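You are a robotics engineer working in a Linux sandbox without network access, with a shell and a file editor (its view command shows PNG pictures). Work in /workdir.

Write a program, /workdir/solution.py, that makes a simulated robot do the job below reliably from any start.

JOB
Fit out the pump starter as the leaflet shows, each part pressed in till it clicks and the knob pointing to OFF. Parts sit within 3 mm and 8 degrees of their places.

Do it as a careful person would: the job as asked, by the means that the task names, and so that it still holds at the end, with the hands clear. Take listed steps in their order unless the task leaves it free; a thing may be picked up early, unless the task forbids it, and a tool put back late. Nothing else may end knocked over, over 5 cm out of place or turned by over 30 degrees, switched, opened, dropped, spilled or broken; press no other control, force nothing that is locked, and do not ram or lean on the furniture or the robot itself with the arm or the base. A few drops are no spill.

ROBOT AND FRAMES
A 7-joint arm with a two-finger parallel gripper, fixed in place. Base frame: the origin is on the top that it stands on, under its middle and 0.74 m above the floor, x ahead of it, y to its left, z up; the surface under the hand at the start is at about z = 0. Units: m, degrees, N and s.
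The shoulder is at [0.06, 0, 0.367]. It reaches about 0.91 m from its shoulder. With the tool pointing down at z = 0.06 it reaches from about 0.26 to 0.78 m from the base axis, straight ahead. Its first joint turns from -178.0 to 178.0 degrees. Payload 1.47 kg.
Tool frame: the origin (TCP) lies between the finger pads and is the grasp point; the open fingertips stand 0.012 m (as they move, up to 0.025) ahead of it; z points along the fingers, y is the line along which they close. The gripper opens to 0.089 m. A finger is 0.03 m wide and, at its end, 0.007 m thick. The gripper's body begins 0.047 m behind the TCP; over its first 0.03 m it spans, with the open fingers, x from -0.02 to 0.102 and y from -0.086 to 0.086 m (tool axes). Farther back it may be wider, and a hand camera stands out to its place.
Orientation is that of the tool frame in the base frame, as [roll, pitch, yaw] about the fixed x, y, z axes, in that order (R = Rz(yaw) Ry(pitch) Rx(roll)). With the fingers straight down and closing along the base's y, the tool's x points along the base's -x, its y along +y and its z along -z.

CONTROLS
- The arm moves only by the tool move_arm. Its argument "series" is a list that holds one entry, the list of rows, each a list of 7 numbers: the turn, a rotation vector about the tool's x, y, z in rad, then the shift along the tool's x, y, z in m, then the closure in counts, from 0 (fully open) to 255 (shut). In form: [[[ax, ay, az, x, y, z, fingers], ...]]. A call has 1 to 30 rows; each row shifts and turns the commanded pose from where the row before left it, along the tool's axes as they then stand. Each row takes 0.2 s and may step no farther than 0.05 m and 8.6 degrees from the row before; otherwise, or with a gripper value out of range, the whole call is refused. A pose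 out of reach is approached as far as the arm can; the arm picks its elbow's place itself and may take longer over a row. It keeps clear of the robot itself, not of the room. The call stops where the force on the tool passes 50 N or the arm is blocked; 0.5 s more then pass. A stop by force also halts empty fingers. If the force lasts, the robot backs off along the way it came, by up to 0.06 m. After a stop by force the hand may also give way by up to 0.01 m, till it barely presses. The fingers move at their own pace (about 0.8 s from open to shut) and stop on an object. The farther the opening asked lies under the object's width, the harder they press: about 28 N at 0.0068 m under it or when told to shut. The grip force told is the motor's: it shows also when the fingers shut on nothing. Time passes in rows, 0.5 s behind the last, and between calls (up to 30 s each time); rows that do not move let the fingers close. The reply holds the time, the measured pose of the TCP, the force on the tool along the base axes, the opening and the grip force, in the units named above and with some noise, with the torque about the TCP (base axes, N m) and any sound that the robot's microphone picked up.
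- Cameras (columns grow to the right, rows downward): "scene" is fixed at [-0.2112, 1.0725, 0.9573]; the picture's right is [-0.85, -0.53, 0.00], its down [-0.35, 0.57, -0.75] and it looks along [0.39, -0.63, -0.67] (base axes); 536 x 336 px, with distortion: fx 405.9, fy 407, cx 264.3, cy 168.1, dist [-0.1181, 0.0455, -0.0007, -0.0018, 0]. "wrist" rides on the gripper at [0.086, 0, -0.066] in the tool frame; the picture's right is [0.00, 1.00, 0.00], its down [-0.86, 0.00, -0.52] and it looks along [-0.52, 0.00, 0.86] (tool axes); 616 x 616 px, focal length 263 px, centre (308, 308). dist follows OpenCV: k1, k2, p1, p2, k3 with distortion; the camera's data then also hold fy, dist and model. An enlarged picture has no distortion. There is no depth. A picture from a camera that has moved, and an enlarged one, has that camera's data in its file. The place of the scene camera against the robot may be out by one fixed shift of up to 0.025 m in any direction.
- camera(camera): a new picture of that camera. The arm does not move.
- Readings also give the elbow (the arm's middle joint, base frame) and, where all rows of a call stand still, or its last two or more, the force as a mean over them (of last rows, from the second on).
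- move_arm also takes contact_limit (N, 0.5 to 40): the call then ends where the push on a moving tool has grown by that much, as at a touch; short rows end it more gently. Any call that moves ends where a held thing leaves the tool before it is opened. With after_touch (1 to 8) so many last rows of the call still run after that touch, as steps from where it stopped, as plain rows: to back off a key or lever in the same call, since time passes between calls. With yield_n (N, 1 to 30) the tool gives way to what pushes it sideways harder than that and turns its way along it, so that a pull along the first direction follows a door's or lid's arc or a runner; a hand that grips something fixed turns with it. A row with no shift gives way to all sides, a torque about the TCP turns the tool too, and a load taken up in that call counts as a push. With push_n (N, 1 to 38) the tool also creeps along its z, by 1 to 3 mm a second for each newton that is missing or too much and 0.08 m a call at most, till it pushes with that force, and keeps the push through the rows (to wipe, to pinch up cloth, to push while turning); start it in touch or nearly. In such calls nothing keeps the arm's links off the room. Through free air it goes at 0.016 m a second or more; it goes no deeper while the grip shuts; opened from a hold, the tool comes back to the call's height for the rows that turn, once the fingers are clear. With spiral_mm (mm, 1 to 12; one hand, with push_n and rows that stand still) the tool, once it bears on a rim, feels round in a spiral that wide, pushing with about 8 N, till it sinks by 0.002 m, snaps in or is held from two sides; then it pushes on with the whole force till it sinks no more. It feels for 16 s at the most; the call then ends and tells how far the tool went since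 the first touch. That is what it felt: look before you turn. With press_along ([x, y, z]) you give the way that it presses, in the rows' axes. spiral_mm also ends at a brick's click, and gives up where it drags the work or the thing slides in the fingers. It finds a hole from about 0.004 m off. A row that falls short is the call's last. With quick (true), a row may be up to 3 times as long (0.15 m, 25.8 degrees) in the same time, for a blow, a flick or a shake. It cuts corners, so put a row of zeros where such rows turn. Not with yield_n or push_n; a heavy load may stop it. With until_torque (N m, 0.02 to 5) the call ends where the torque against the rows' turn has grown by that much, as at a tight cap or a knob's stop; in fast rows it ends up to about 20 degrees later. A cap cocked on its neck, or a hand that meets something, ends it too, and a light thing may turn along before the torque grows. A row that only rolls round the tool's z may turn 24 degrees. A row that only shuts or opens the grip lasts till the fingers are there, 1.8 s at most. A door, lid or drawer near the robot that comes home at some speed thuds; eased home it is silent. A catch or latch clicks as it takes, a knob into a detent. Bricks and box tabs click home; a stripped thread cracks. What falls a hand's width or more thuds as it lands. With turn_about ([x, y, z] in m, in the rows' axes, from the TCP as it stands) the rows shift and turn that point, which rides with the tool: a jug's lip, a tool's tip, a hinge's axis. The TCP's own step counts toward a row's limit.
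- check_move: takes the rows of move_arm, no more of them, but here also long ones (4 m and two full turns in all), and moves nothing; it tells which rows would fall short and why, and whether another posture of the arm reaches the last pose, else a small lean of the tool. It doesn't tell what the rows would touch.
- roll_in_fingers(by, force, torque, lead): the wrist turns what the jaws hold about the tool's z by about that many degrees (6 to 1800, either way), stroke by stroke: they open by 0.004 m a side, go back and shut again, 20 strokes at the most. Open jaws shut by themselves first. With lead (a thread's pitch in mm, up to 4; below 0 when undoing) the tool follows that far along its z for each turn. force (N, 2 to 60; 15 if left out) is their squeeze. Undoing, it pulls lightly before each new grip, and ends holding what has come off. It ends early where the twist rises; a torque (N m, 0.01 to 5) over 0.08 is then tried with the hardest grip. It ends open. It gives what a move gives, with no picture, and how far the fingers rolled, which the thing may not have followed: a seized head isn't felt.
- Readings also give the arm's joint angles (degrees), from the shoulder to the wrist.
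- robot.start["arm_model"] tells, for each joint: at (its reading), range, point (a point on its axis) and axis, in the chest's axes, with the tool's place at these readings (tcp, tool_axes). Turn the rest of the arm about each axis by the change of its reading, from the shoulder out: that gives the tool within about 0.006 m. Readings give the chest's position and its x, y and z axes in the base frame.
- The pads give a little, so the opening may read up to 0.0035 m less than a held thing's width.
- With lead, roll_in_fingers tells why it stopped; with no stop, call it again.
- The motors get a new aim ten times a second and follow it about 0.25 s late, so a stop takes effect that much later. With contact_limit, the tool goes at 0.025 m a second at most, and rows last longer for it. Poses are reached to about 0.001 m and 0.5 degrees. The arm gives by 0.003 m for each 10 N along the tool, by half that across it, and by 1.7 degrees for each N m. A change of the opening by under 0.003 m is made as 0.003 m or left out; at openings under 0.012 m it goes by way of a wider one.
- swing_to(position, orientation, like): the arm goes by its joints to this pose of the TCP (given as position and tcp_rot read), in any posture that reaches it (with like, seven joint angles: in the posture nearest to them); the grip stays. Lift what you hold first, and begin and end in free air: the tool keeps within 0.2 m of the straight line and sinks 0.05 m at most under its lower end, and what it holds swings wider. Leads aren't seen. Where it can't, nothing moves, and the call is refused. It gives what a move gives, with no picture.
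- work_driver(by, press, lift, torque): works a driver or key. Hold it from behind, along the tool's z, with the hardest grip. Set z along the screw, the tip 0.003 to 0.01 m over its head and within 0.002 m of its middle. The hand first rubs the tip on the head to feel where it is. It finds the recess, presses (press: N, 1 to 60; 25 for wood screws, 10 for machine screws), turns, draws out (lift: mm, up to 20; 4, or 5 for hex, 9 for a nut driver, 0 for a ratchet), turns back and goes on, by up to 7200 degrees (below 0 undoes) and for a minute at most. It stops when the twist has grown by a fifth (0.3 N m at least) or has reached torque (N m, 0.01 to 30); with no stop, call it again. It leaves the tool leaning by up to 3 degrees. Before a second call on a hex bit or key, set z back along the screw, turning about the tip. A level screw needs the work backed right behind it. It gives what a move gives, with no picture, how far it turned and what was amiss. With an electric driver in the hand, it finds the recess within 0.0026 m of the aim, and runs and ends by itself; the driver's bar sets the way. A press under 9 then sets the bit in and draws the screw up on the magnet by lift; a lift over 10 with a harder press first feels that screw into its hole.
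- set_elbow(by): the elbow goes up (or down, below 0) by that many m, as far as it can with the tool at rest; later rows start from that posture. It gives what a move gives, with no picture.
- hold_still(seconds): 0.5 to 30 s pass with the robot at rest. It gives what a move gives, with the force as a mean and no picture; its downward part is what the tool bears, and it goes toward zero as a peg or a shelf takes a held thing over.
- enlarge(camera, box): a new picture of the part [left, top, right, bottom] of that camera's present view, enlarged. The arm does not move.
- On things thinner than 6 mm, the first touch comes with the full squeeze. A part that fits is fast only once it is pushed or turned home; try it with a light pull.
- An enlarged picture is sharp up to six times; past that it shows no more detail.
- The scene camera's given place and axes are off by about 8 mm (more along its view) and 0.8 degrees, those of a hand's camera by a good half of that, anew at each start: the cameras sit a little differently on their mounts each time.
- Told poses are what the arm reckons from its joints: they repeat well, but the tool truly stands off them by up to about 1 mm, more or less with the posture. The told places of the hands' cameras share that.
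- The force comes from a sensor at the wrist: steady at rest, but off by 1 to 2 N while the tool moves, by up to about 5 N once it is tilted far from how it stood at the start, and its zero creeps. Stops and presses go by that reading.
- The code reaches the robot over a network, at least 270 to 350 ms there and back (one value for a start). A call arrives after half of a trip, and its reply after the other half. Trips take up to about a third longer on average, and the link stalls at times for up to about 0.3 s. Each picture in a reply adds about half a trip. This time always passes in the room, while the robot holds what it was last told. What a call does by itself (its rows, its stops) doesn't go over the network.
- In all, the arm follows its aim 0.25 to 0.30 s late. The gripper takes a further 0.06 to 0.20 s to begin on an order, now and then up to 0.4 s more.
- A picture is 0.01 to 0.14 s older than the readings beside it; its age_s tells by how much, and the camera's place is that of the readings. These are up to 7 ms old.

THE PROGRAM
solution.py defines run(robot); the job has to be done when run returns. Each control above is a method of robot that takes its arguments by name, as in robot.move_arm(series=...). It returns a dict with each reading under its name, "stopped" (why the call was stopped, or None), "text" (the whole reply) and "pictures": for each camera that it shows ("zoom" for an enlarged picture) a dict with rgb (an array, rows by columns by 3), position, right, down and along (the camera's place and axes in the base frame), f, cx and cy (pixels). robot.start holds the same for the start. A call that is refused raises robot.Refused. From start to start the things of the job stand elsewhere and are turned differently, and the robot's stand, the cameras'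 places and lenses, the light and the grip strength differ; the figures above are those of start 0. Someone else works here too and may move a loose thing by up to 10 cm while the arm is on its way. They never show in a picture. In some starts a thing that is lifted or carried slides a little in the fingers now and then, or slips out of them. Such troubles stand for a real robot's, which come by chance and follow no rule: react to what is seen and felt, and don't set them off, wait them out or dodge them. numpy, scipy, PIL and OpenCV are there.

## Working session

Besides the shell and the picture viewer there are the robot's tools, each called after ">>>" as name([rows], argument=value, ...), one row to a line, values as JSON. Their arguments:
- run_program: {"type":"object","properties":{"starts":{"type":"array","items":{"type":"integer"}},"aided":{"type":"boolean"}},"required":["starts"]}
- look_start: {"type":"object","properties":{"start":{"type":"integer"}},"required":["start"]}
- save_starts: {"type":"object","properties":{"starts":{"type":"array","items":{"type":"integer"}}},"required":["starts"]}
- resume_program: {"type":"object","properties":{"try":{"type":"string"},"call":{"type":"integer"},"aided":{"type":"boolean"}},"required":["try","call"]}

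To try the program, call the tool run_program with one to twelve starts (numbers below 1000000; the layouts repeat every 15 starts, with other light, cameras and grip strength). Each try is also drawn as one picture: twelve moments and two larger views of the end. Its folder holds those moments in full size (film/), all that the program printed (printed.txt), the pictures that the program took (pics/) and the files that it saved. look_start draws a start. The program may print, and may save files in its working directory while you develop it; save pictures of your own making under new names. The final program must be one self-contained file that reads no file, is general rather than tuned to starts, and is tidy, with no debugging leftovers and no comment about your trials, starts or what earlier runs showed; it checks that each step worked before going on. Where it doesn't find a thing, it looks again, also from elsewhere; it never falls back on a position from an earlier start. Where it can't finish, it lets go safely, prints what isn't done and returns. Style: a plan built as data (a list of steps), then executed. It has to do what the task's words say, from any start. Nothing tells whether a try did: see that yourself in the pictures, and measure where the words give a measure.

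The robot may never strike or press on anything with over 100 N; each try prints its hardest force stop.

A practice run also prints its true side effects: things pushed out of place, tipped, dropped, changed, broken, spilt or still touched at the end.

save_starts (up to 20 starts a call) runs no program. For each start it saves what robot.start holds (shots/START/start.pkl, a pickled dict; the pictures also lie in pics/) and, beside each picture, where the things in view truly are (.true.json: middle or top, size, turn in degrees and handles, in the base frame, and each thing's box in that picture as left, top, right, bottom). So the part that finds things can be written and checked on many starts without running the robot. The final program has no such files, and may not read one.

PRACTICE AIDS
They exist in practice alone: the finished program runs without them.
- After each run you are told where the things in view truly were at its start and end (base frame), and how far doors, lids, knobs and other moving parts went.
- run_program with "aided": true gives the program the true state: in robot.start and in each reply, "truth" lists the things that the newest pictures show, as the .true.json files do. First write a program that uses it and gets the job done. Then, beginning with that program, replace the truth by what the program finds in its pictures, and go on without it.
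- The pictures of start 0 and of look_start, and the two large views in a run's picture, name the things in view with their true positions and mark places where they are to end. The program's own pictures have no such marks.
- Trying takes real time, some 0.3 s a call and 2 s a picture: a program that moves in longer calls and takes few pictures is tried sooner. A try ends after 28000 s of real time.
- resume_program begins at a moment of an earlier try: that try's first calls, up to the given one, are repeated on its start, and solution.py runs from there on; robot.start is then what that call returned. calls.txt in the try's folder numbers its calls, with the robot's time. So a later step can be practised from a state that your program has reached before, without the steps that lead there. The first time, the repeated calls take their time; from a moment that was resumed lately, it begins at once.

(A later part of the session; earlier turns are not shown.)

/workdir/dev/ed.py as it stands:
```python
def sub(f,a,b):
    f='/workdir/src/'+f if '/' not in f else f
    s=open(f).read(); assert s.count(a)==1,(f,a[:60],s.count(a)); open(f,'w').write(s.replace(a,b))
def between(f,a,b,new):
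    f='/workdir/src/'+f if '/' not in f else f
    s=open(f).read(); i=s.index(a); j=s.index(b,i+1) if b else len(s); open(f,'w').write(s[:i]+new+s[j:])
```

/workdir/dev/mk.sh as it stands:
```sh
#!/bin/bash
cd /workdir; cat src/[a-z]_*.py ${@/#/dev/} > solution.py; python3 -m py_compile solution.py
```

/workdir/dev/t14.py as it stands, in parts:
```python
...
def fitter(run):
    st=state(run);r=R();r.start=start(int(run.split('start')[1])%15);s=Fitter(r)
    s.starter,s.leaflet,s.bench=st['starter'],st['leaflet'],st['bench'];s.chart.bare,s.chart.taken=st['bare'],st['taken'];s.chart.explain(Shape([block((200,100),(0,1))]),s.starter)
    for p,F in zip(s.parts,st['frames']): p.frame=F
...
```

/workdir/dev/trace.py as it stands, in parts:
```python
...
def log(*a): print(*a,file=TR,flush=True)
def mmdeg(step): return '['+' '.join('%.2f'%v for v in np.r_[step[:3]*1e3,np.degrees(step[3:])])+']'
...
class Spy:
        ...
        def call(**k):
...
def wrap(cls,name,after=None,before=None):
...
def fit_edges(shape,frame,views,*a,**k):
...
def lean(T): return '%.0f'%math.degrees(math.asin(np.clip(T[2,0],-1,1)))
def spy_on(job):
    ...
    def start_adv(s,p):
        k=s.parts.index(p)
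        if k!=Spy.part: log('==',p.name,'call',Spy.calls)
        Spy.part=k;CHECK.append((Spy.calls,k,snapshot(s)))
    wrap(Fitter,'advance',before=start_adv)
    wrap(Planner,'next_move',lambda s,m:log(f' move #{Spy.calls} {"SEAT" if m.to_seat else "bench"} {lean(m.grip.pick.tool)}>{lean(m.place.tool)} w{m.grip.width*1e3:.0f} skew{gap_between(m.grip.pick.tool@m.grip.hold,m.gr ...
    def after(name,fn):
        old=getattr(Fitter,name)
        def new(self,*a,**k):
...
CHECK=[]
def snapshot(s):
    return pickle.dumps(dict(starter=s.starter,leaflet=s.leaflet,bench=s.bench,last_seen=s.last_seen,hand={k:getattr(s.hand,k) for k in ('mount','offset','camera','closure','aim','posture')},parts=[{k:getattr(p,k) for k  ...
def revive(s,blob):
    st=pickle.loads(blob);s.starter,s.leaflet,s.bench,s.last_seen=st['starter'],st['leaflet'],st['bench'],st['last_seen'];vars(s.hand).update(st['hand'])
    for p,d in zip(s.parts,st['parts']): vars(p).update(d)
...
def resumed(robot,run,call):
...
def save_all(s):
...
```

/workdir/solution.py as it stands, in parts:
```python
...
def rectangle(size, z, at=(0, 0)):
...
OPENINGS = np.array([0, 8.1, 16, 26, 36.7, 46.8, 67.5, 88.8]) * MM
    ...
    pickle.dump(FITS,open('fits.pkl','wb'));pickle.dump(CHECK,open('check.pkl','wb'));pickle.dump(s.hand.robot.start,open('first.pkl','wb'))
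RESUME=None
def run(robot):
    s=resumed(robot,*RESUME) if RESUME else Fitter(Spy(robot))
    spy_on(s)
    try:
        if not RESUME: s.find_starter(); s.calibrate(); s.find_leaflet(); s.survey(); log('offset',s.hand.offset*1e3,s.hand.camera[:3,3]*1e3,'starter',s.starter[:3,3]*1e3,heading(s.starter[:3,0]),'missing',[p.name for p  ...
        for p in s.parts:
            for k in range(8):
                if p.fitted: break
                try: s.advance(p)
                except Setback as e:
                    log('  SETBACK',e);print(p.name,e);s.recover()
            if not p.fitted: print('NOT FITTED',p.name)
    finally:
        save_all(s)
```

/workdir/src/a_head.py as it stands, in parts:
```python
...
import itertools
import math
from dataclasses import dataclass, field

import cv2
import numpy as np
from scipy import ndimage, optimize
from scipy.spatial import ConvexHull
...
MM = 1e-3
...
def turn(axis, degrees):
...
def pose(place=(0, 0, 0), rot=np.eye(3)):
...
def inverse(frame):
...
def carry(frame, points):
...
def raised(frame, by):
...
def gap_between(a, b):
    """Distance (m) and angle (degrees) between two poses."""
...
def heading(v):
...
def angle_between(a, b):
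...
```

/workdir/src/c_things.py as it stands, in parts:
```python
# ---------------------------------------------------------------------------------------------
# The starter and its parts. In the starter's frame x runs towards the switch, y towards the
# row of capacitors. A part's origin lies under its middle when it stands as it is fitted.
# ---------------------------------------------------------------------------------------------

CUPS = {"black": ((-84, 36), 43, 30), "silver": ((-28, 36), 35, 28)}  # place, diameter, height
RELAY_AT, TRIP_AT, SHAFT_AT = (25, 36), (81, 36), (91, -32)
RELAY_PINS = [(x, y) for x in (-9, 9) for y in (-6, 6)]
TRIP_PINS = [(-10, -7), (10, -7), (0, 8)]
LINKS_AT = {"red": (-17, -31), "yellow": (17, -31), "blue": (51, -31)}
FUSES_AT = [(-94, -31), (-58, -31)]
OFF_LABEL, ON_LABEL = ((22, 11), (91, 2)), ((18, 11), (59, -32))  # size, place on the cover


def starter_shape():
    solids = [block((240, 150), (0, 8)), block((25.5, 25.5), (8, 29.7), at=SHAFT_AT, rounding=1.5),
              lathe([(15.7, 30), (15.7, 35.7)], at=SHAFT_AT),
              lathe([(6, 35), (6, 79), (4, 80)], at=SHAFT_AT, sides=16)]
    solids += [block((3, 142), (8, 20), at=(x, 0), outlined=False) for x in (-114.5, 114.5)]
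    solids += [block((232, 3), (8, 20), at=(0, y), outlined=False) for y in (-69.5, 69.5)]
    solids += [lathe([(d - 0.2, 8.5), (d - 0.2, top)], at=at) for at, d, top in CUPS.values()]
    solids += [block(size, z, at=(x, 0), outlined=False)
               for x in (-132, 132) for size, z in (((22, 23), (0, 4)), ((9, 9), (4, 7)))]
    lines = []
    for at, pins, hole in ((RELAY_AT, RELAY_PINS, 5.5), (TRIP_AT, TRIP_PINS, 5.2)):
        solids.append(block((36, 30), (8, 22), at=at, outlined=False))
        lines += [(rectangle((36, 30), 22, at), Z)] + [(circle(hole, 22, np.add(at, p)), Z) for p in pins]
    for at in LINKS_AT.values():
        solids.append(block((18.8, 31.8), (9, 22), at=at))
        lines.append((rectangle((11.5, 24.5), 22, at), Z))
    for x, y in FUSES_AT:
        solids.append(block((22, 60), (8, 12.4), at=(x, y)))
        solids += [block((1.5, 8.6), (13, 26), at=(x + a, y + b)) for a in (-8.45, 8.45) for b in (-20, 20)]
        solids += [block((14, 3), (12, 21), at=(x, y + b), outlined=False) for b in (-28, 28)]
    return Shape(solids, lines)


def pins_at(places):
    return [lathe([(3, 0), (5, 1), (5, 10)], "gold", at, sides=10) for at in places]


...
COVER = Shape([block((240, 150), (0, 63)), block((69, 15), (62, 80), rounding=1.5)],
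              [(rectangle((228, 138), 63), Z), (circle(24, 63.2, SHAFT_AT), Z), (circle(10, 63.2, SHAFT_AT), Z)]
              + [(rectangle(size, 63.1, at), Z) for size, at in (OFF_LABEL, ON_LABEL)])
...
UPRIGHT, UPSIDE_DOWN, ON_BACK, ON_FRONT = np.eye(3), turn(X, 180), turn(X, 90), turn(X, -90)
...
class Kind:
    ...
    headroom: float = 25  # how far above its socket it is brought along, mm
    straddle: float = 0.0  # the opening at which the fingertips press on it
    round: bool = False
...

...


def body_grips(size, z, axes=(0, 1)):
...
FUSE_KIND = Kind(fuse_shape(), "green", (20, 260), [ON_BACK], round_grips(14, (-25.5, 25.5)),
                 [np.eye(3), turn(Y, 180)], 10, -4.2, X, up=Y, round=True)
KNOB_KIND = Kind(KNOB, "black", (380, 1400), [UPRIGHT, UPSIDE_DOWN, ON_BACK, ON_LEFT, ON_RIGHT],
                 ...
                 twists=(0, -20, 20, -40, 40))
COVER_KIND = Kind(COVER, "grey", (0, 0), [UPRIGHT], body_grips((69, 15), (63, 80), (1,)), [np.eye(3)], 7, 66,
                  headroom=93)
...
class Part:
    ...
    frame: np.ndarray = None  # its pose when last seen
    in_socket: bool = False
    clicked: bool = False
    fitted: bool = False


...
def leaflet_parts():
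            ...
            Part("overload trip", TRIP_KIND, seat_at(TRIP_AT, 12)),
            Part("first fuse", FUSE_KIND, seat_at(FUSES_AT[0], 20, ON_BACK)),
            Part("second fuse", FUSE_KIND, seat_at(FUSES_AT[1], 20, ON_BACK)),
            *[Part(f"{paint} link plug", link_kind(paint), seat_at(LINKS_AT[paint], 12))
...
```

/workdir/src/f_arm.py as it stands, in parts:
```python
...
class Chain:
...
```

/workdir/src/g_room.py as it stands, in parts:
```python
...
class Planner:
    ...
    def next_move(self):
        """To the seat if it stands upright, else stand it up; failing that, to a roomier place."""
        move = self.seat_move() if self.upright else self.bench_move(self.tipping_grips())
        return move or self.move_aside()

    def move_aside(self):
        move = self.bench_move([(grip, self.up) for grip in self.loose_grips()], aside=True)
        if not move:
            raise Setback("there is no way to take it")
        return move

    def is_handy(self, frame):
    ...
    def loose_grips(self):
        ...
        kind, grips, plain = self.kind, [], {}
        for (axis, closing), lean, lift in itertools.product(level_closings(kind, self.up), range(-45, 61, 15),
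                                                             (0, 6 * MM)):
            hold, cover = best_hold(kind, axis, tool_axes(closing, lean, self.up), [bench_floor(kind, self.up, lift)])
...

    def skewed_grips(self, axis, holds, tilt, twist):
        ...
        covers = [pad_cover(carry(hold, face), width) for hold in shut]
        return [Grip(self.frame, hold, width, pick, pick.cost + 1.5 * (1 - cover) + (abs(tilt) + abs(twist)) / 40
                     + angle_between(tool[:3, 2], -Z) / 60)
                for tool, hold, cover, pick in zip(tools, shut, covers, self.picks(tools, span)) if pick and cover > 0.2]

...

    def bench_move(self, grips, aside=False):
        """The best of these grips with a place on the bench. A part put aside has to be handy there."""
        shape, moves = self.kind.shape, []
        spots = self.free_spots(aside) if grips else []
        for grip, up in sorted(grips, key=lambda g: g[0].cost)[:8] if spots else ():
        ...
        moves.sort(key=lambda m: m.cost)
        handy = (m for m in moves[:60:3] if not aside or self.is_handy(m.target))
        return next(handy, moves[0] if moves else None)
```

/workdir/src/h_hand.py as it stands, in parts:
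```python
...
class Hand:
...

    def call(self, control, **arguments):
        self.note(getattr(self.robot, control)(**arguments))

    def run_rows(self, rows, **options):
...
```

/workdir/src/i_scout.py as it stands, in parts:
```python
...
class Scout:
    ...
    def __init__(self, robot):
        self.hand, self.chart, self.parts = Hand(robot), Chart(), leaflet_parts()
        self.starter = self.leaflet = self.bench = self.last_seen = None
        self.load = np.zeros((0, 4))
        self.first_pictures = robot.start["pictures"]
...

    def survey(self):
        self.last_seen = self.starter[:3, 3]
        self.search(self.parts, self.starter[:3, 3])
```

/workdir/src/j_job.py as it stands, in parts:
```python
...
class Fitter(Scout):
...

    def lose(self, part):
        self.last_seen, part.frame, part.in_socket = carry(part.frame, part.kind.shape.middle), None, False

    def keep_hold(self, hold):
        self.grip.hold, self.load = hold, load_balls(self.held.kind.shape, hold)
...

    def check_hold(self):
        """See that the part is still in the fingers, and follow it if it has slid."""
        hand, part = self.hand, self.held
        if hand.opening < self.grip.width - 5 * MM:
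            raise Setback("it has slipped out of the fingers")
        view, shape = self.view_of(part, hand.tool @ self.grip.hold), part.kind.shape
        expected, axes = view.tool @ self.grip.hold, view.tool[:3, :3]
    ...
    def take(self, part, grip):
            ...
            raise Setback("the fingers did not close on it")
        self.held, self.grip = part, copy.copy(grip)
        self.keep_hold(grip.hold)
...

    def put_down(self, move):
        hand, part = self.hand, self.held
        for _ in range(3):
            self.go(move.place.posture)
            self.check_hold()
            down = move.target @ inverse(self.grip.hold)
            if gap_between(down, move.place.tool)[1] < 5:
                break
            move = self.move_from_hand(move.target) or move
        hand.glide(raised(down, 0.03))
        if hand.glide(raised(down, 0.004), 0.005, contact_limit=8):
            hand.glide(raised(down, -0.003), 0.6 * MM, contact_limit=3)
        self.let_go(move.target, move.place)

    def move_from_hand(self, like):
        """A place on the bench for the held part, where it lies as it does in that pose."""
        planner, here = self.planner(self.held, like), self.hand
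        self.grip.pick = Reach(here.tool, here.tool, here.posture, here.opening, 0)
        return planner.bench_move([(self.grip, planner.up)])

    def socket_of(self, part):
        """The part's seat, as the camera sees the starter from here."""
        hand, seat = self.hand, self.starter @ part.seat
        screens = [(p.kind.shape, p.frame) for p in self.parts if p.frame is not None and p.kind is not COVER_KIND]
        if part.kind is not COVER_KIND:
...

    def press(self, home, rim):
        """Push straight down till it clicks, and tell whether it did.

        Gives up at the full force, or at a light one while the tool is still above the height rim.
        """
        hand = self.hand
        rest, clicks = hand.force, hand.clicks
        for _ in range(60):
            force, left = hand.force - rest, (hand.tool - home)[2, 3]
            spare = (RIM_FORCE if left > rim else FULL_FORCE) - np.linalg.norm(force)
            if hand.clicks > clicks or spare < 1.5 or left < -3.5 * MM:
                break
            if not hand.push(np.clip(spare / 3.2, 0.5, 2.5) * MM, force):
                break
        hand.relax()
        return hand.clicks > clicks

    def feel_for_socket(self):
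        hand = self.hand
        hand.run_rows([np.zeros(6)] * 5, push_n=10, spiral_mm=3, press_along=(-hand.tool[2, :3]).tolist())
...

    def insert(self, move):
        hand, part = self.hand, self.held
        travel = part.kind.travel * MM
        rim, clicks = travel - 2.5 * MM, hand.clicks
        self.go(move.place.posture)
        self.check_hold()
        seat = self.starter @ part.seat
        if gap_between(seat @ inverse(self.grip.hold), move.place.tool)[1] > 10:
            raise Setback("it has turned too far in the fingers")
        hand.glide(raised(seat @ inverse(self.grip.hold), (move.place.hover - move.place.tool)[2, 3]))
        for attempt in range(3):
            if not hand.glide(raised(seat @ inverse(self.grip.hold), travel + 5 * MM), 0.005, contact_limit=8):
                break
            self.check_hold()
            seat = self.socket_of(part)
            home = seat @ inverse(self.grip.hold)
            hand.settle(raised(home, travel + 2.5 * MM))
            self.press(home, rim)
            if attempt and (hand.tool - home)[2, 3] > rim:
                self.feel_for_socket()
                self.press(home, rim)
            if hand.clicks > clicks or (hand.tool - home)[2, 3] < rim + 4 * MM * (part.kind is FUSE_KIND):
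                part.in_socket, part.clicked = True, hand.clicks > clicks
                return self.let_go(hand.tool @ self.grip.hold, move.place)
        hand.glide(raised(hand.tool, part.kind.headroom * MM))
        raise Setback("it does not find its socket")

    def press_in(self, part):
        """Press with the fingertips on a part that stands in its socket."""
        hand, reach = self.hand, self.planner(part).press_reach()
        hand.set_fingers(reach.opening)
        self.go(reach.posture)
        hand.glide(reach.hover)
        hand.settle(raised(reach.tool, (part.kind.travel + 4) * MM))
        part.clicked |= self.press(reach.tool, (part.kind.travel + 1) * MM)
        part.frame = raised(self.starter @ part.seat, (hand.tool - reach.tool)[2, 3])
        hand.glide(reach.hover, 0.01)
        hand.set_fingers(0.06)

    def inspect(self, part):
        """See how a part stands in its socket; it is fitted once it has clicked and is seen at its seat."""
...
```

View /workdir/runs/015_start1/pics/919_zoom.png

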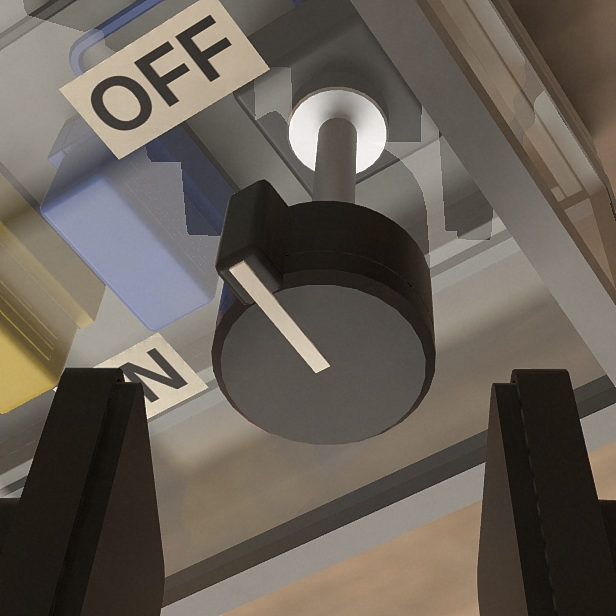

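```bash
cd /workdir/dev; cat > p1.py <<'EOF'
from ed import *
sub('c_things.py','seat_at(FUSES_AT[0], 20, ON_BACK)','seat_at(FUSES_AT[0], 23, ON_BACK)')
sub('c_things.py','seat_at(FUSES_AT[1], 20, ON_BACK)','seat_at(FUSES_AT[1], 23, ON_BACK)')
sub('c_things.py','[np.eye(3), turn(Y, 180)], 10, -4.2, X, up=Y, round=True)','[np.eye(3), turn(Y, 180)], 8.5, -4.2, X, up=Y, cradle=2.5, round=True)')
sub('c_things.py','''    straddle: float = 0.0 ''','''    cradle: float = 0.0  # how far above its socket's mouth it still lies safely, mm
    straddle: float = 0.0 ''')
sub('c_things.py','''    clicked: bool = False
''','''    pressed: bool = False  # it has clicked, or has borne the full force
''')
sub('h_hand.py','''    def call(self, control, **arguments):
        self.note(getattr(self.robot, control)(**arguments))
''','''    def call(self, control, **arguments):
        self.note(getattr(self.robot, control)(**arguments))
''')
sub('i_scout.py','''        self.starter = self.leaflet = self.bench = self.last_seen = None
''','''        self.starter = self.leaflet = self.bench = None
''')
sub('c_things.py','''    in_socket: bool = False
''','''    lost_at: np.ndarray = None  # where it was when it went missing
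    in_socket: bool = False
''')
between('i_scout.py','    def survey(self):',None,'''    def survey(self):
        self.search(self.parts, self.starter[:3, 3])

    def lose(self, part):
        part.lost_at, part.frame = carry(part.frame, part.kind.shape.middle) * [1, 1, 0], None
        part.in_socket = part.pressed = False

    def locate(self, part):
        """Take a fresh look at a loose part and at the bench round it, and search for it if need be."""
        if part.frame is not None:
            middle = carry(part.frame, part.kind.shape.middle)
            if not self.go_and_face(middle, 0.36):
                return
            self.chart_view()
            seen = self.examine_cover(part.frame) if part.kind is COVER_KIND else self.examine(part, middle)
            if seen is None:
                self.lose(part)
            else:
                part.frame = seen
        self.search([part], self.starter[:3, 3] if part.lost_at is None else part.lost_at)
        if part.frame is None:
            raise Setback("it is not to be found")


''')
sub('j_job.py','''    def lose(self, part):
        self.last_seen, part.frame, part.in_socket = carry(part.frame, part.kind.shape.middle), None, False

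''','')
between('j_job.py','    def put_down(self, move):','    def socket_of','''    def put_down(self, move):
        """Set the held part on the bench, by touch."""
        hand = self.hand
        for _ in range(3):
            self.go(move.place.posture)
            self.check_hold()
            down = move.target @ inverse(self.grip.hold)
            if gap_between(down, move.place.tool)[1] < 5:
                break
            move = self.move_from_hand(move.target)
            if not move:
                raise Setback("it has turned too far in the fingers")
        if hand.glide(raised(down, 0.03), contact_limit=8) and hand.glide(raised(down, 0.004), 0.005, contact_limit=8):
            hand.glide(raised(down, -0.003), 0.6 * MM, contact_limit=3)
        self.keep_grip()
        self.let_go(move.target, move.place)

    def move_from_hand(self, like):
        """A place on the bench for the held part, where it lies as it does in that pose."""
        planner, hand = self.planner(self.held, like), self.hand
        here = Reach(hand.tool, hand.tool, hand.posture, hand.opening, 0)
        return planner.bench_move([(replace(self.grip, pick=here), planner.up)])

''')
sub('a_head.py','import dataclass, field','import dataclass, field, replace')
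sub('a_head.py','import math\n','import math\n')
sub('a_head.py','\n\nimport cv2','\nfrom functools import partial\n\nimport cv2')
sub('j_job.py','''    def check_hold(self):
        """See that the part is still in the fingers, and follow it if it has slid."""
        hand, part = self.hand, self.held
        if hand.opening < self.grip.width - 5 * MM:
            raise Setback("it has slipped out of the fingers")
''','''    def is_holding(self):
        return self.held is not None and self.hand.opening > self.grip.width - 5 * MM

    def keep_grip(self):
        if not self.is_holding():
            raise Setback("it has slipped out of the fingers")

    def check_hold(self):
        """See that the part is still in the fingers, and follow it if it has slid."""
        hand, part = self.hand, self.held
        self.keep_grip()
''')
sub('j_job.py','self.held, self.grip = part, copy.copy(grip)','self.held, self.grip = part, replace(grip, source=source, pick=replace(grip.pick, tool=grasp, hover=hover))')
between('j_job.py','    def press(self, home, rim):','    def feel_for_socket','''    def press(self, home, rim):
        """Push straight down; whether it clicked or bore the full force at its seat.

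        While the tool is above the height rim, a light force ends the push.
        """
        hand = self.hand
        rest, clicks, firm = hand.force, hand.clicks, False
        for _ in range(60):
            force, left = hand.force - rest, (hand.tool - home)[2, 3]
            spare = (RIM_FORCE if left > rim else FULL_FORCE) - np.linalg.norm(force)
            firm = spare < 1.5 and abs(left) < 1.5 * MM
            if hand.clicks > clicks or spare < 1.5 or left < -3.5 * MM:
                break
            if not hand.push(np.clip(spare / 3.2, 0.5, 2.5) * MM, force):
                break
        hand.relax()
        return firm or hand.clicks > clicks

''')
between('j_job.py','    def insert(self, move):',None,'''    def insert(self, move):
        """Bring the held part over its socket and push it in."""
        hand, part = self.hand, self.held
        travel, clicks = part.kind.travel * MM, hand.clicks
        rim = travel - 2.5 * MM
        self.go(move.place.posture)
        self.check_hold()
        seat = self.starter @ part.seat
        if gap_between(seat @ inverse(self.grip.hold), move.place.tool)[1] > 10:
            raise Setback("it has turned too far in the fingers")
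        hand.glide(raised(seat @ inverse(self.grip.hold), (move.place.hover - move.place.tool)[2, 3]))
        for attempt in range(3):
            if not hand.glide(raised(seat @ inverse(self.grip.hold), travel + 5 * MM), 0.005, contact_limit=8):
                break
            self.check_hold()
            seat = self.socket_of(part)
            home = seat @ inverse(self.grip.hold)
            hand.settle(raised(home, travel + 2.5 * MM))
            self.keep_grip()
            self.press(home, rim)
            if attempt and (hand.tool - home)[2, 3] > rim + part.kind.cradle * MM:
                self.feel_for_socket()
                self.press(home, rim)
            if hand.clicks == clicks:
                self.check_hold()
            standing = hand.tool @ self.grip.hold
            if hand.clicks > clicks or (standing - seat)[2, 3] < rim + part.kind.cradle * MM:
                part.in_socket, part.pressed = True, hand.clicks > clicks
                return self.let_go(standing, move.place)
        hand.glide(raised(hand.tool, part.kind.headroom * MM))
        raise Setback("it does not find its socket")

    def press_in(self, part):
        """Press with the fingertips on a part that stands in its socket."""
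        hand, reach = self.hand, self.planner(part).press_reach()
        hand.set_fingers(reach.opening)
        self.go(reach.posture)
        hand.glide(reach.hover)
        hand.settle(raised(reach.tool, (part.kind.travel + 4) * MM))
        part.pressed |= self.press(reach.tool, (part.kind.travel + 1) * MM)
        hand.glide(reach.hover, 0.01)
        hand.set_fingers(0.06)

    def inspect(self, part):
        """See how a part stands in its socket. It is fitted once it is pressed and is seen at its seat."""
        seat, shape = self.starter @ part.seat, part.kind.shape
        view = self.view_of(part, seat)
        fits = [fit_edges(shape, raised(seat, z * MM), [view], IN_SOCKET, (2, 1, 0.6))
                for z in np.arange(0, part.kind.travel + 3, 3)]
        fit = max(fits, key=lambda f: f.agreement)
        far, angle = gap_between(seat, fit.frame)
        part.fitted = part.pressed and fit.agreement > 0.5 and far < 2.5 * MM and angle < 6
        part.frame = seat if part.fitted else fit.frame
        if fit.agreement < 0.4 and not part.pressed:
            self.lose(part)
            raise Setback("it does not stand in its socket")

    def carry_out(self, part, move):
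        self.take(part, move.grip)
        if move.to_seat:
            self.insert(move)
        else:
            self.put_down(move)

    def make_room_for(self, part):
        """Put aside the loose part that is in the way of this one."""
        loose = [p for p in self.parts if p is not part and p.frame is not None and not p.in_socket]
        for other in sorted(loose, key=lambda p: gap_between(p.frame, part.frame)[0] - p.kind.shape.radius)[:3]:
            frame, other.frame = other.frame, None
            helps = self.planner(part).next_move()
            other.frame = frame
            move = helps and self.planner(other).move_aside()
            if move:
                return self.carry_out(other, move)
        self.look_round(part)
        raise Setback("there is no way to take it")

    def advance(self, part):
        """Take the part one move nearer to being fitted."""
        if part.in_socket:
            self.press_in(part)
        else:
            move = self.planner(part).next_move()
            self.carry_out(part, move) if move else self.make_room_for(part)
        if part.in_socket:
            self.inspect(part)

    def fit(self, part):
        if not part.in_socket:
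            self.locate(part)
        for _ in range(6):
            self.advance(part)
            if part.fitted:
                return
        raise Setback("it does not go home")

    def lay_ready(self, part, cover):
        """Move a part if the fitted cover would stand in the way of taking it."""
        self.locate(part)
        frame, cover.frame = cover.frame, self.starter @ cover.seat
        planner = self.planner(part)
        cover.frame = frame
        move = planner.next_move()
        if move is None or move.cost > 3:
            planner.navigator.room.things += [(COVER, frame)] if frame is not None else []
            move = self.planner(part).move_aside(planner.is_handy)
            if move:
                self.carry_out(part, move)

    def withdraw(self):
        """Take the open hand up and away from the work."""
        self.hand.set_fingers(OPENINGS[-1])
        if not self.go_and_face(self.starter[:3, 3], 0.38):
            self.hand.glide(raised(self.hand.tool, 0.1))

    def recover(self):
        """After a setback: set down what is still held, or note where it was lost."""
        hand, part = self.hand, self.held
        if part is not None and self.is_holding():
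            back = Move(self.grip, self.grip.source, self.grip.pick, 0)
            move = self.move_from_hand(back.target) or back
            self.go(move.place.posture)
            hand.glide(move.place.hover)
            hand.glide(raised(move.place.tool, -0.01), 0.002, contact_limit=4)
            self.let_go(move.target, move.place)
        elif part is not None:
            part.frame, self.held, self.load = hand.tool @ self.grip.hold, None, np.zeros((0, 4))
        if part is not None:
            self.lose(part)


''')
sub('g_room.py','''        move = self.seat_move() if self.upright else self.bench_move(self.tipping_grips())
        return move or self.move_aside()

    def move_aside(self):
        move = self.bench_move([(grip, self.up) for grip in self.loose_grips()], aside=True)
        if not move:
            raise Setback("there is no way to take it")
        return move
''','''        move = self.seat_move() if self.upright else self.bench_move(self.tipping_grips())
        return move or self.move_aside()

    def move_aside(self, is_handy=None):
        return self.bench_move([(grip, self.up) for grip in self.loose_grips()], is_handy or self.is_handy)
''')
sub('g_room.py','''    def bench_move(self, grips, aside=False):
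        """The best of these grips with a place on the bench. A part put aside has to be handy there."""
        shape, moves = self.kind.shape, []
        spots = self.free_spots(aside) if grips else []''','''    def bench_move(self, grips, is_handy=None):
        """The best of these grips with a place on the bench; given a test, another place that passes it."""
        shape, moves = self.kind.shape, []
        spots = self.free_spots(elsewhere=bool(is_handy)) if grips else []''')
sub('g_room.py','if not aside or self.is_handy(m.target))','if not is_handy or is_handy(m.target))')
sub('i_scout.py','''    def survey(self):''','''    def look_round(self, part):
        """Chart the bench round a part anew, from several sides."""
        middle = carry(part.frame, part.kind.shape.middle) * [1, 1, 0]
        for x, y in rectangle((0.16, 0.16), 0)[:, :2]:
            if self.go_and_face(middle + [x, y, 0], 0.3):
                self.scan()

    def survey(self):''')
open('/workdir/src/k_plan.py','w').write('''# ---------------------------------------------------------------------------------------------
# The plan
# ---------------------------------------------------------------------------------------------

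@dataclass
class Step:
    """A piece of the job. Its action checks its own outcome and raises a Setback if that is amiss."""
    name: str
    action: partial
    tries: int = 3


def make_plan(fitter):
    *inside, cover, knob = fitter.parts
    return [Step("find the starter", fitter.find_starter),
            Step("calibrate the hand camera", fitter.calibrate),
            Step("find the leaflet and the wall", fitter.find_leaflet),
            Step("survey the bench", fitter.survey),
            *[Step(f"fit the {part.name}", partial(fitter.fit, part), 8) for part in inside],
            Step("lay the knob ready", partial(fitter.lay_ready, knob, cover), 4),
            Step("fit the cover", partial(fitter.fit, cover), 8),
            Step("fit the knob, pointing to OFF", partial(fitter.fit, knob), 8),
            Step("take the hand clear", fitter.withdraw)]


def attempt(name, action):
    """Whether the action went through."""
    try:
        action()
    except Exception as trouble:
        print(f"{name}: {trouble}")
        return False
    return True


def execute(plan, fitter):
    """Carry out the steps in their order, and give back those that are left undone."""
    for k, step in enumerate(plan):
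        for _ in range(step.tries):
            if attempt(step.name, step.action):
                break
            if not any(attempt("free the hand", fitter.recover) for _ in range(3)):
                return plan[k:]
        else:
            return plan[k:]
    return []


def run(robot):
    fitter = Fitter(robot)
    undone = execute(make_plan(fitter), fitter)
    if undone:
        attempt("stand down", fitter.stand_down)
        print("Not done: " + "; ".join(step.name for step in undone) + ".")
    else:
        print("Every part is pressed home and the knob points to OFF.")
''')
s=open('/workdir/src/j_job.py').read().rstrip('\n')+'''

    def stand_down(self):
        """Leave off: lower what is still held till it rests, open the fingers and rise."""
        hand = self.hand
        if self.is_holding():
            hand.glide(raised(hand.tool, -hand.tool[2, 3]), 0.005, contact_limit=4)
            hand.set_fingers(min(hand.opening + 0.01, OPENINGS[-1]))
        hand.glide(raised(hand.tool, 0.08), 0.005, contact_limit=10)


'''
open('/workdir/src/j_job.py','w').write(s)
sub('j_job.py','''            planner.navigator.room.things += [(COVER, frame)] if frame is not None else []
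''','''''')
EOF
python3 p1.py
python3 - <<'EOF'
import sys; sys.path.insert(0,'/workdir/dev')
from ed import *
T='/workdir/dev/trace.py'
sub(T,"last_seen=s.last_seen,","")
sub(T,"('frame','in_socket','clicked','fitted')","('frame','lost_at','in_socket','pressed','fitted')")
sub(T,"s.starter,s.leaflet,s.bench,s.last_seen=st['starter'],st['leaflet'],st['bench'],st['last_seen']","s.starter,s.leaflet,s.bench=st['starter'],st['leaflet'],st['bench']")
sub(T,"wrap(Planner,'next_move',lambda s,m:log(","wrap(Fitter,'carry_out',before=lambda s,p,m:log(")
sub(T,"""        k=s.parts.index(p)
        if k!=Spy.part: log('==',p.name,'call',Spy.calls)
        Spy.part=k;CHECK.append((Spy.calls,k,snapshot(s)))
    wrap(Fitter,'advance',before=start_adv)""","""        k=s.parts.index(p)
        if k!=Spy.part: log('==',p.name,'call',Spy.calls)
        Spy.part=k;CHECK.append((Spy.calls,k,snapshot(s)))
    wrap(Fitter,'advance',before=start_adv);wrap(Fitter,'locate',before=start_adv)
    wrap(Fitter,'lose',before=lambda s,p:log('  LOSE',p.name,'#%d'%Spy.calls,p.frame[:3,3]))
    wrap(Fitter,'make_room_for',before=lambda s,p:log('  MAKE ROOM #%d'%Spy.calls))
    wrap(Fitter,'survey',lambda s,o:log('offset',s.hand.offset*1e3,'mount',mmdeg(s.hand.mount),'starter',s.starter[:3,3]*1e3,'%.1f'%heading(s.starter[:3,0]),'MISSING' if any(p.frame is None for p in s.parts) else '',[p.name for p in s.parts if p.frame is None]))""")
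open('/workdir/dev/e9.py','w').write('''RESUME=None
import traceback
def attempt(name, action):
    try: action()
    except Setback as e:
        log('  SETBACK #%d'%Spy.calls,name,e);print(f"{name}: {e}");return False
    except Exception as e:
        log('  CRASH #%d'%Spy.calls,traceback.format_exc());print(f"{name}: CRASH {e}");return False
    return True
def run(robot):
    Spy.calls=0
    s=resumed(robot,*RESUME) if RESUME else Fitter(Spy(robot))
    spy_on(s)
    try:
        plan=make_plan(s)
        if RESUME: plan=[st for st in plan[4:] if not (isinstance(st.action,partial) and st.action.args[-1].fitted)]
        undone=execute(plan,s)
        if undone: attempt('stand down',s.stand_down)
        log('END undone',[u.name for u in undone],'calls',Spy.calls,'t',Spy.last['time']);print('undone',[u.name for u in undone[:1]])
    finally:
        save_all(s)
''')
EOF
./mk.sh trace.py e9.py; python3 -m pyflakes ../solution.py 2>/dev/null | head
```

```text
(no output)
```

```bash
cd /workdir/dev; ls ../runs | tr '\n' ' '; cat > t16.py <<'EOF'
from t14 import *
s=fitter(sys.argv[1])
for p in s.parts[:9]: p.frame=s.starter@p.seat
p=s.parts[9];print(p.frame[:3,3],heading(p.frame[:3,0]),'starter',s.starter[:3,3],heading(s.starter[:3,0]))
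pl=s.planner(p);kind=p.kind;nav=pl.navigator
for (axis,closing),ln in itertools.product(level_closings(kind,Z),(0,-12,12,-25,25,-38,38)):
    hold,cover=best_hold(kind,axis,tool_axes(closing,ln,Z),[(Z,kind.tips*MM)])
    T=p.frame@inverse(hold);q,ok=nav.chain.solve([T]);
    c=nav.room.clearance(placed(hand_balls(.029),T[None]))[0]
    print(closing,ln,'%.2f'%cover,ok,np.degrees(q[0]).round(),'hand %.3f %d'%(c.min(),c.argmin()),'arm',nav.room.clearance(nav.chain.arm_balls(q))[0], bool(pl.picks([T],.015)[0]), bool(nav.reaches([pl.seat@inverse(hold)],.023,.1,.0002,slants=(0,))[0]))
m=pl.next_move();print(m.to_seat,m.cost)
EOF
python3 t16.py $(ls ../runs | grep -E '^0(08|09|10)_start(0|15)$' | tail -1)
```

```text
002_start1 003_start10 004_start10 005_start10 006_start15 006_start16 006_start17 006_start18 006_start19 006_start20 006_start21 006_start22 007_start0 007_start3 008_start0 008_start3 009_start0 009_start1 009_start2 009_start4 009_start5 009_start6 010_start1 011_start1 012_start1 013_start1 014_start1 015_start1 [ 0.25 -0.09 -0.  ] -103.838980025167 starter [0.32 0.17 0.  ] -90.02890954819654
[0. 1. 0.] 0 0.28 [ True] [ 22. -15. -68. 177. -59.  17. -64.] hand 0.066 8 arm [ 0.14  0.06 -0.02 -0.03  0.    0.07] False True
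[0. 1. 0.] -12 0.20 [ True] [ -2. -10. -27. 177. -62.  18. -45.] hand 0.067 8 arm [ 0.15  0.07 -0.01 -0.03  0.    0.07] False True
[0. 1. 0.] 12 0.20 [ True] [ -28.   -9.   -2.  176.   36.   19. -140.] hand 0.064 35 arm [ 0.15  0.07 -0.01 -0.03  0.01  0.09] False True
[0. 1. 0.] -25 0.14 [ True] [-11.  -7.   1. 174. -61.  29. -27.] hand 0.045 51 arm [ 0.15  0.07 -0.01 -0.02  0.02  0.08] False True
[0. 1. 0.] 25 0.14 [ True] [ -42.   -3.   -0.  169.   42.   34. -158.] hand 0.060 35 arm [0.15 0.07 0.   0.01 0.05 0.12] False False
[0. 1. 0.] -38 0.09 [ True] [  7.   1.  -0. 169. -58.  43. -14.] hand 0.025 51 arm [0.14 0.06 0.   0.01 0.05 0.11] False True
[0. 1. 0.] 38 0.09 [ True] [ -55.    7.    1.  160.   39.   47. -166.] hand 0.054 35 arm [0.14 0.07 0.03 0.05 0.09 0.16] True False
[-0. -1. -0.] 0 0.28 [ True] [-72. -15.  68. 177.  59.  17.  41.] hand 0.066 1 arm [ 0.13  0.06 -0.02 -0.03  0.    0.07] False True
[-0. -1. -0.] -12 0.20 [ True] [-28.  -9.  -2. 176.  36.  19.  39.] hand 0.064 38 arm [ 0.15  0.07 -0.01 -0.03  0.01  0.09] False True
[-0. -1. -0.] 12 0.20 [ True] [ -2. -10. -28. 177. -62.  18. 135.] hand 0.067 1 arm [ 0.15  0.07 -0.01 -0.03  0.    0.07] False True
[-0. -1. -0.] -25 0.14 [ True] [-42.  -3.  -0. 169.  41.  34.  22.] hand 0.060 38 arm [0.15 0.07 0.   0.01 0.05 0.12] False False
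[-0. -1. -0.] 25 0.14 [ True] [-11.  -7.   1. 174. -61.  29. 152.] hand 0.068 1 arm [ 0.15  0.07 -0.01 -0.02  0.02  0.08] False True
[-0. -1. -0.] -38 0.09 [ True] [-55.   7.   1. 160.  39.  47.  14.] hand 0.054 38 arm [0.14 0.07 0.03 0.05 0.09 0.16] True False
[-0. -1. -0.] 38 0.09 [ True] [  7.   1.  -0. 169. -58.  43. 166.] hand 0.069 39 arm [0.14 0.06 0.   0.01 0.05 0.11] False True
False 2.8622840551661453
```

```bash
cd /workdir/dev; cat >> t16.py <<'EOF'
gs=sorted(pl.loose_grips(),key=lambda g:g.cost)
for g in gs[:10]: print('%.2f pick %.2f'%(g.cost,g.pick.cost),lean(g.pick.tool),'skew',gap_between(g.pick.tool@g.hold,g.source),g.pick.tool[:3,2],np.degrees(g.pick.posture).round())
print(m.target[:3,3],heading(m.target[:3,0]))
EOF
python3 t16.py 009_start0 | tail -11; sed -n 786,795p ../runs/015_start1/calls.txt | cut -c1-200
```

```text
2.13 pick 0.17 -14 skew (np.float64(0.029731371786939565), 23.999999999999993) [-0.32  0.34 -0.88] [-35.  -2.  -0. 157.   7.  52.  66.]
2.13 pick 0.17 -14 skew (np.float64(0.029731371786939565), 23.999999999999993) [-0.32  0.34 -0.88] [-35.  -2.  -0. 157.   7.  52.  66.]
2.14 pick 0.18 14 skew (np.float64(0.029731371786939565), 23.999999999999993) [-0.32  0.34 -0.88] [ -35.   -2.   -0.  157.    7.   52. -114.]
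2.14 pick 0.18 14 skew (np.float64(0.029731371786939565), 23.999999999999993) [-0.32  0.34 -0.88] [ -35.   -2.   -0.  157.    7.   52. -114.]
2.21 pick 0.25 -14 skew (np.float64(0.02973137178693957), 23.999999999999993) [-0.32  0.34 -0.88] [-33.  -2.  -0. 157.   8.  52.  67.]
2.21 pick 0.25 -14 skew (np.float64(0.02973137178693957), 23.999999999999993) [-0.32  0.34 -0.88] [-33.  -2.  -0. 157.   8.  52.  67.]
2.21 pick 0.25 14 skew (np.float64(0.02973137178693957), 23.999999999999993) [-0.32  0.34 -0.88] [ -33.   -2.   -0.  157.    8.   52. -113.]
2.21 pick 0.25 14 skew (np.float64(0.02973137178693957), 23.999999999999993) [-0.32  0.34 -0.88] [ -33.   -2.   -0.  157.    8.   52. -113.]
2.23 pick 0.01 -27 skew (np.float64(0.029731371786939565), 23.999999999999996) [-0.22  0.57 -0.79] [-44.   4.   0. 151.  17.  61.  53.]
2.23 pick 0.01 -27 skew (np.float64(0.029731371786939565), 23.999999999999996) [-0.22  0.57 -0.79] [-44.   4.   0. 151.  17.  61.  53.]
[ 0.31 -0.08  0.  ] -30.00000000000003
786 1085.3 s move_arm
787 1088.3 s move_arm
788 1089.8 s move_arm
789 1090.2 s enlarge
790 1092.5 s move_arm
791 1095.0 s swing_to
792 1097.0 s swing_to
793 1097.3 s enlarge
794 1098.6 s move_arm
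795 1103.1 s move_arm
```

```bash
cd /workdir/dev; python3 - <<'EOF'
from ed import *
sub('c_things.py','body_grips((69, 15), (63, 80), (1,))','body_grips((30, 15), (63, 80), (1,))')
sub('g_room.py','''        for (axis, closing), lean, lift in itertools.product(level_closings(kind, self.up), range(-45, 61, 15),
                                                             (0, 6 * MM)):''','''        leans = (-48, -36, -24, -12, 0, 12, 24, 36, 48, 60)
        for (axis, closing), lean, lift in itertools.product(level_closings(kind, self.up), leans, (0, 6 * MM)):''')
sub('g_room.py','''        return [Grip(self.frame, hold, width, pick, pick.cost + 1.5 * (1 - cover) + (abs(tilt) + abs(twist)) / 40
                     + angle_between(tool[:3, 2], -Z) / 60)
                for tool, hold, cover, pick in zip(tools, shut, covers, self.picks(tools, span)) if pick and cover > 0.2]''',
'''        upset = 0.9 * self.kind.shape.radius * (abs(tilt) + abs(twist))
        return [Grip(self.frame, hold, width, pick,
                     pick.cost + upset + 1.5 * (1 - cover) + angle_between(tool[:3, 2], -Z) / 60)
                for tool, hold, cover, pick in zip(tools, shut, covers, self.picks(tools, span))
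                if pick and cover > 0.2]''')
EOF
python3 t16.py 009_start0 | tail -12; ./mk.sh trace.py e9.py
```

```text
False 3.2140981659152525
2.60 pick 0.86 -36 skew (np.float64(1.620882247865829e-17), 1.8716311706375075e-15) [ 0.14  0.57 -0.81] [-54.  -7.  -1. 163.  33.  55.  23.]
2.60 pick 0.86 -36 skew (np.float64(1.620882247865829e-17), 1.8716311706375075e-15) [ 0.14  0.57 -0.81] [-54.  -7.  -1. 163.  33.  55.  23.]
2.63 pick 0.99 -36 skew (np.float64(3.008661028647275e-17), 1.8716311706375075e-15) [ 0.14  0.57 -0.81] [-52.  -8.  -1. 164.  34.  54.  23.]
2.63 pick 0.99 -36 skew (np.float64(3.008661028647275e-17), 1.8716311706375075e-15) [ 0.14  0.57 -0.81] [-52.  -8.  -1. 164.  34.  54.  23.]
3.06 pick 1.33 36 skew (np.float64(1.620882247865829e-17), 1.8716311706375075e-15) [ 0.14  0.57 -0.81] [ -54.   -8.   -1.  163.   33.   55. -157.]
3.06 pick 1.33 36 skew (np.float64(1.620882247865829e-17), 1.8716311706375075e-15) [ 0.14  0.57 -0.81] [ -54.   -8.   -1.  163.   33.   55. -157.]
3.08 pick 1.44 36 skew (np.float64(3.008661028647275e-17), 1.8716311706375075e-15) [ 0.14  0.57 -0.81] [ -52.   -9.   -1.  164.   34.   54. -157.]
3.08 pick 1.44 36 skew (np.float64(3.008661028647275e-17), 1.8716311706375075e-15) [ 0.14  0.57 -0.81] [ -52.   -9.   -1.  164.   34.   54. -157.]
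3.15 pick 0.97 -23 skew (np.float64(0.014947570247274444), 11.999999999999995) [-0.09  0.44 -0.89] [-40.  -7.  -1. 164.  22.  47.  47.]
3.15 pick 0.97 -23 skew (np.float64(0.014947570247274444), 11.999999999999995) [-0.09  0.44 -0.89] [-40.  -7.  -1. 164.  22.  47.  47.]
[ 0.31 -0.08  0.  ] -90.00000000000001
```

>>> run_program(starts=[7,8,9,30])

```text
start 7: the program ran to its end; ended at 252 s after 184 calls; force stops 0; side effects: none; picture: runs/016_start7/film.png
truly, at the start (base frame, m): black start capacitor middle [0.598, 0.279, 0.018], turned -89.0 degrees; silver run capacitor middle [0.517, 0.21, 0.014], turned 10.0 degrees; orange plug-in relay middle [0.453, 0.297, 0.011], turned 99.0 degrees; green overload trip middle [0.736, 0.354, 0.013], turned 38.0 degrees; cartridge fuse middle [0.756, 0.204, 0.007], turned -102.0 degrees; cartridge fuse middle [0.785, 0.305, 0.007], turned 123.0 degrees; red link plug middle [0.624, 0.108, 0.007], turned -92.0 degrees; yellow link plug middle [0.566, 0.007, 0.007], turned 165.0 degrees; blue link plug middle [0.433, 0.201, 0.007], turned -36.0 degrees; clear starter cover middle [0.227, -0.234, 0.04], turned -135.0 degrees; black pointer knob middle [0.484, -0.128, 0.008], turned 13.0 degrees
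truly, at the end (base frame, m): black start capacitor middle [0.502, 0.069, 0.04], turned 139.0 degrees; silver run capacitor middle [0.532, 0.222, 0.025], turned 90.0 degrees; orange plug-in relay middle [0.453, 0.297, 0.011], turned 99.0 degrees; green overload trip middle [0.736, 0.354, 0.013], turned 38.0 degrees; cartridge fuse middle [0.756, 0.204, 0.007], turned -102.0 degrees; cartridge fuse middle [0.785, 0.305, 0.007], turned 123.0 degrees; red link plug middle [0.624, 0.108, 0.007], turned -92.0 degrees; blue link plug middle [0.433, 0.201, 0.007], turned -36.0 degrees; clear starter cover middle [0.227, -0.234, 0.04], turned -135.0 degrees; pump starter leaflet middle [0.66, -0.155, 0.133], turned -135.0 degrees
fit the run capacitor: it lies a little differently
fit the run capacitor: it lies a little differently
fit the run capacitor: it lies a little differently
fit the run capacitor: it lies a little differently
fit the run capacitor: it lies a little differently
fit the run capacitor: it lies a little differently
fit the run capacitor: it lies a little differently
fit the run capacitor: it lies a little differently
undone ['fit the run capacitor']

start 8: the program ran to its end; ended at 896 s after 661 calls; force stops 0; side effects: none; picture: runs/016_start8/film.png
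truly, at the start (base frame, m): black start capacitor middle [0.716, -0.19, 0.018], turned -54.0 degrees; silver run capacitor middle [0.807, -0.263, 0.014], turned 32.0 degrees; orange plug-in relay middle [0.506, -0.371, 0.011], turned -10.0 degrees; green overload trip middle [0.533, -0.304, 0.013], turned -37.0 degrees; cartridge fuse middle [0.329, -0.41, 0.007], turned 81.0 degrees; cartridge fuse middle [0.624, -0.106, 0.007], turned -9.0 degrees; red link plug middle [0.791, -0.356, 0.007], turned 111.0 degrees; yellow link plug middle [0.426, -0.407, 0.007], turned 43.0 degrees; blue link plug middle [0.614, -0.244, 0.007], turned -5.0 degrees; clear starter cover middle [0.03, -0.359, 0.04], turned 175.0 degrees; black pointer knob middle [0.247, -0.093, 0.008], turned 133.0 degrees
truly, at the end (base frame, m): black start capacitor middle [0.404, -0.306, 0.04], turned 4.0 degrees; silver run capacitor middle [0.348, -0.306, 0.037], turned -57.0 degrees; orange plug-in relay middle [0.295, -0.306, 0.034], turned 0.0 degrees; green overload trip middle [0.239, -0.306, 0.033], turned 180.0 degrees; cartridge fuse middle [0.414, -0.239, 0.023], turned 180.0 degrees; cartridge fuse middle [0.378, -0.239, 0.023], turned 0.0 degrees; red link plug middle [0.337, -0.239, 0.026], turned -1.0 degrees; yellow link plug middle [0.303, -0.239, 0.026], turned -2.0 degrees; blue link plug middle [0.269, -0.239, 0.026], turned 0.0 degrees; clear starter cover middle [0.32, -0.27, 0.054], turned -180.0 degrees; black pointer knob middle [0.229, -0.241, 0.085], turned -180.0 degrees; pump starter leaflet middle [0.337, -0.57, 0.133], turned 179.0 degrees
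undone []

start 9: the program ran to its end; ended at 972 s after 721 calls; force stops 0; side effects: none; picture: runs/016_start9/film.png
truly, at the start (base frame, m): black start capacitor middle [0.691, -0.096, 0.018], turned -154.0 degrees; silver run capacitor middle [0.373, -0.094, 0.014], turned 18.0 degrees; orange plug-in relay middle [0.277, 0.112, 0.011], turned -170.0 degrees; green overload trip middle [0.408, 0.2, 0.013], turned 77.0 degrees; cartridge fuse middle [0.555, 0.129, 0.007], turned -146.0 degrees; cartridge fuse middle [0.192, 0.244, 0.007], turned 171.0 degrees; red link plug middle [0.341, 0.078, 0.007], turned 24.0 degrees; yellow link plug middle [0.276, -0.093, 0.007], turned -32.0 degrees; blue link plug middle [0.384, -0.178, 0.007], turned -171.0 degrees; clear starter cover middle [0.69, -0.365, 0.04], turned -10.0 degrees; black pointer knob middle [0.547, -0.242, 0.008], turned 140.0 degrees
truly, at the end (base frame, m): black start capacitor middle [0.496, 0.007, 0.04], turned -62.0 degrees; silver run capacitor middle [0.536, -0.032, 0.037], turned -49.0 degrees; orange plug-in relay middle [0.573, -0.07, 0.034], turned 135.0 degrees; green overload trip middle [0.613, -0.109, 0.033], turned -45.0 degrees; cartridge fuse middle [0.443, -0.032, 0.023], turned 135.0 degrees; cartridge fuse middle [0.468, -0.058, 0.023], turned -45.0 degrees; red link plug middle [0.496, -0.087, 0.026], turned -45.0 degrees; yellow link plug middle [0.52, -0.112, 0.026], turned -45.0 degrees; blue link plug middle [0.545, -0.136, 0.026], turned -45.0 degrees; clear starter cover middle [0.53, -0.078, 0.054], turned -45.0 degrees; black pointer knob middle [0.574, -0.163, 0.085], turned -45.0 degrees; pump starter leaflet middle [0.767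, 0.108, 0.133], turned -44.0 degrees
undone []

start 30: the program ran to its end; ended at 1075 s after 748 calls; force stops 0; side effects: none; picture: runs/016_start30/film.png
truly, at the start (base frame, m): black start capacitor middle [0.414, 0.443, 0.018], turned -111.0 degrees; silver run capacitor middle [0.419, 0.186, 0.014], turned 164.0 degrees; orange plug-in relay middle [0.18, 0.513, 0.011], turned -44.0 degrees; green overload trip middle [0.333, 0.397, 0.013], turned 174.0 degrees; cartridge fuse middle [0.191, 0.274, 0.007], turned 46.0 degrees; cartridge fuse middle [0.261, 0.551, 0.007], turned 90.0 degrees; red link plug middle [0.173, 0.188, 0.007], turned 10.0 degrees; yellow link plug middle [0.369, 0.314, 0.007], turned 57.0 degrees; blue link plug middle [0.581, 0.457, 0.007], turned -101.0 degrees; clear starter cover middle [0.243, -0.089, 0.04], turned -104.0 degrees; black pointer knob middle [0.378, -0.003, 0.008], turned 13.0 degrees
truly, at the end (base frame, m): black start capacitor middle [0.356, 0.254, 0.04], turned 145.0 degrees; silver run capacitor middle [0.356, 0.198, 0.037], turned 46.0 degrees; orange plug-in relay middle [0.356, 0.145, 0.034], turned -90.0 degrees; green overload trip middle [0.356, 0.089, 0.033], turned -91.0 degrees; cartridge fuse middle [0.29, 0.228, 0.023], turned 90.0 degrees; cartridge fuse middle [0.289, 0.264, 0.023], turned 90.0 degrees; red link plug middle [0.289, 0.187, 0.026], turned 89.0 degrees; yellow link plug middle [0.289, 0.153, 0.026], turned 89.0 degrees; blue link plug middle [0.289, 0.119, 0.026], turned 90.0 degrees; clear starter cover middle [0.32, 0.17, 0.054], turned -90.0 degrees; black pointer knob middle [0.291, 0.079, 0.085], turned -89.0 degrees; pump starter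 leaflet middle [0.593, 0.112, 0.133], turned -98.0 degrees
fit the blue link plug: the arm stopped on its way (the held thing left the tool; the commanded pose is now the measured one)
fit the blue link plug: the fingers met something
fit the yellow link plug: it is not where it was
undone []
```

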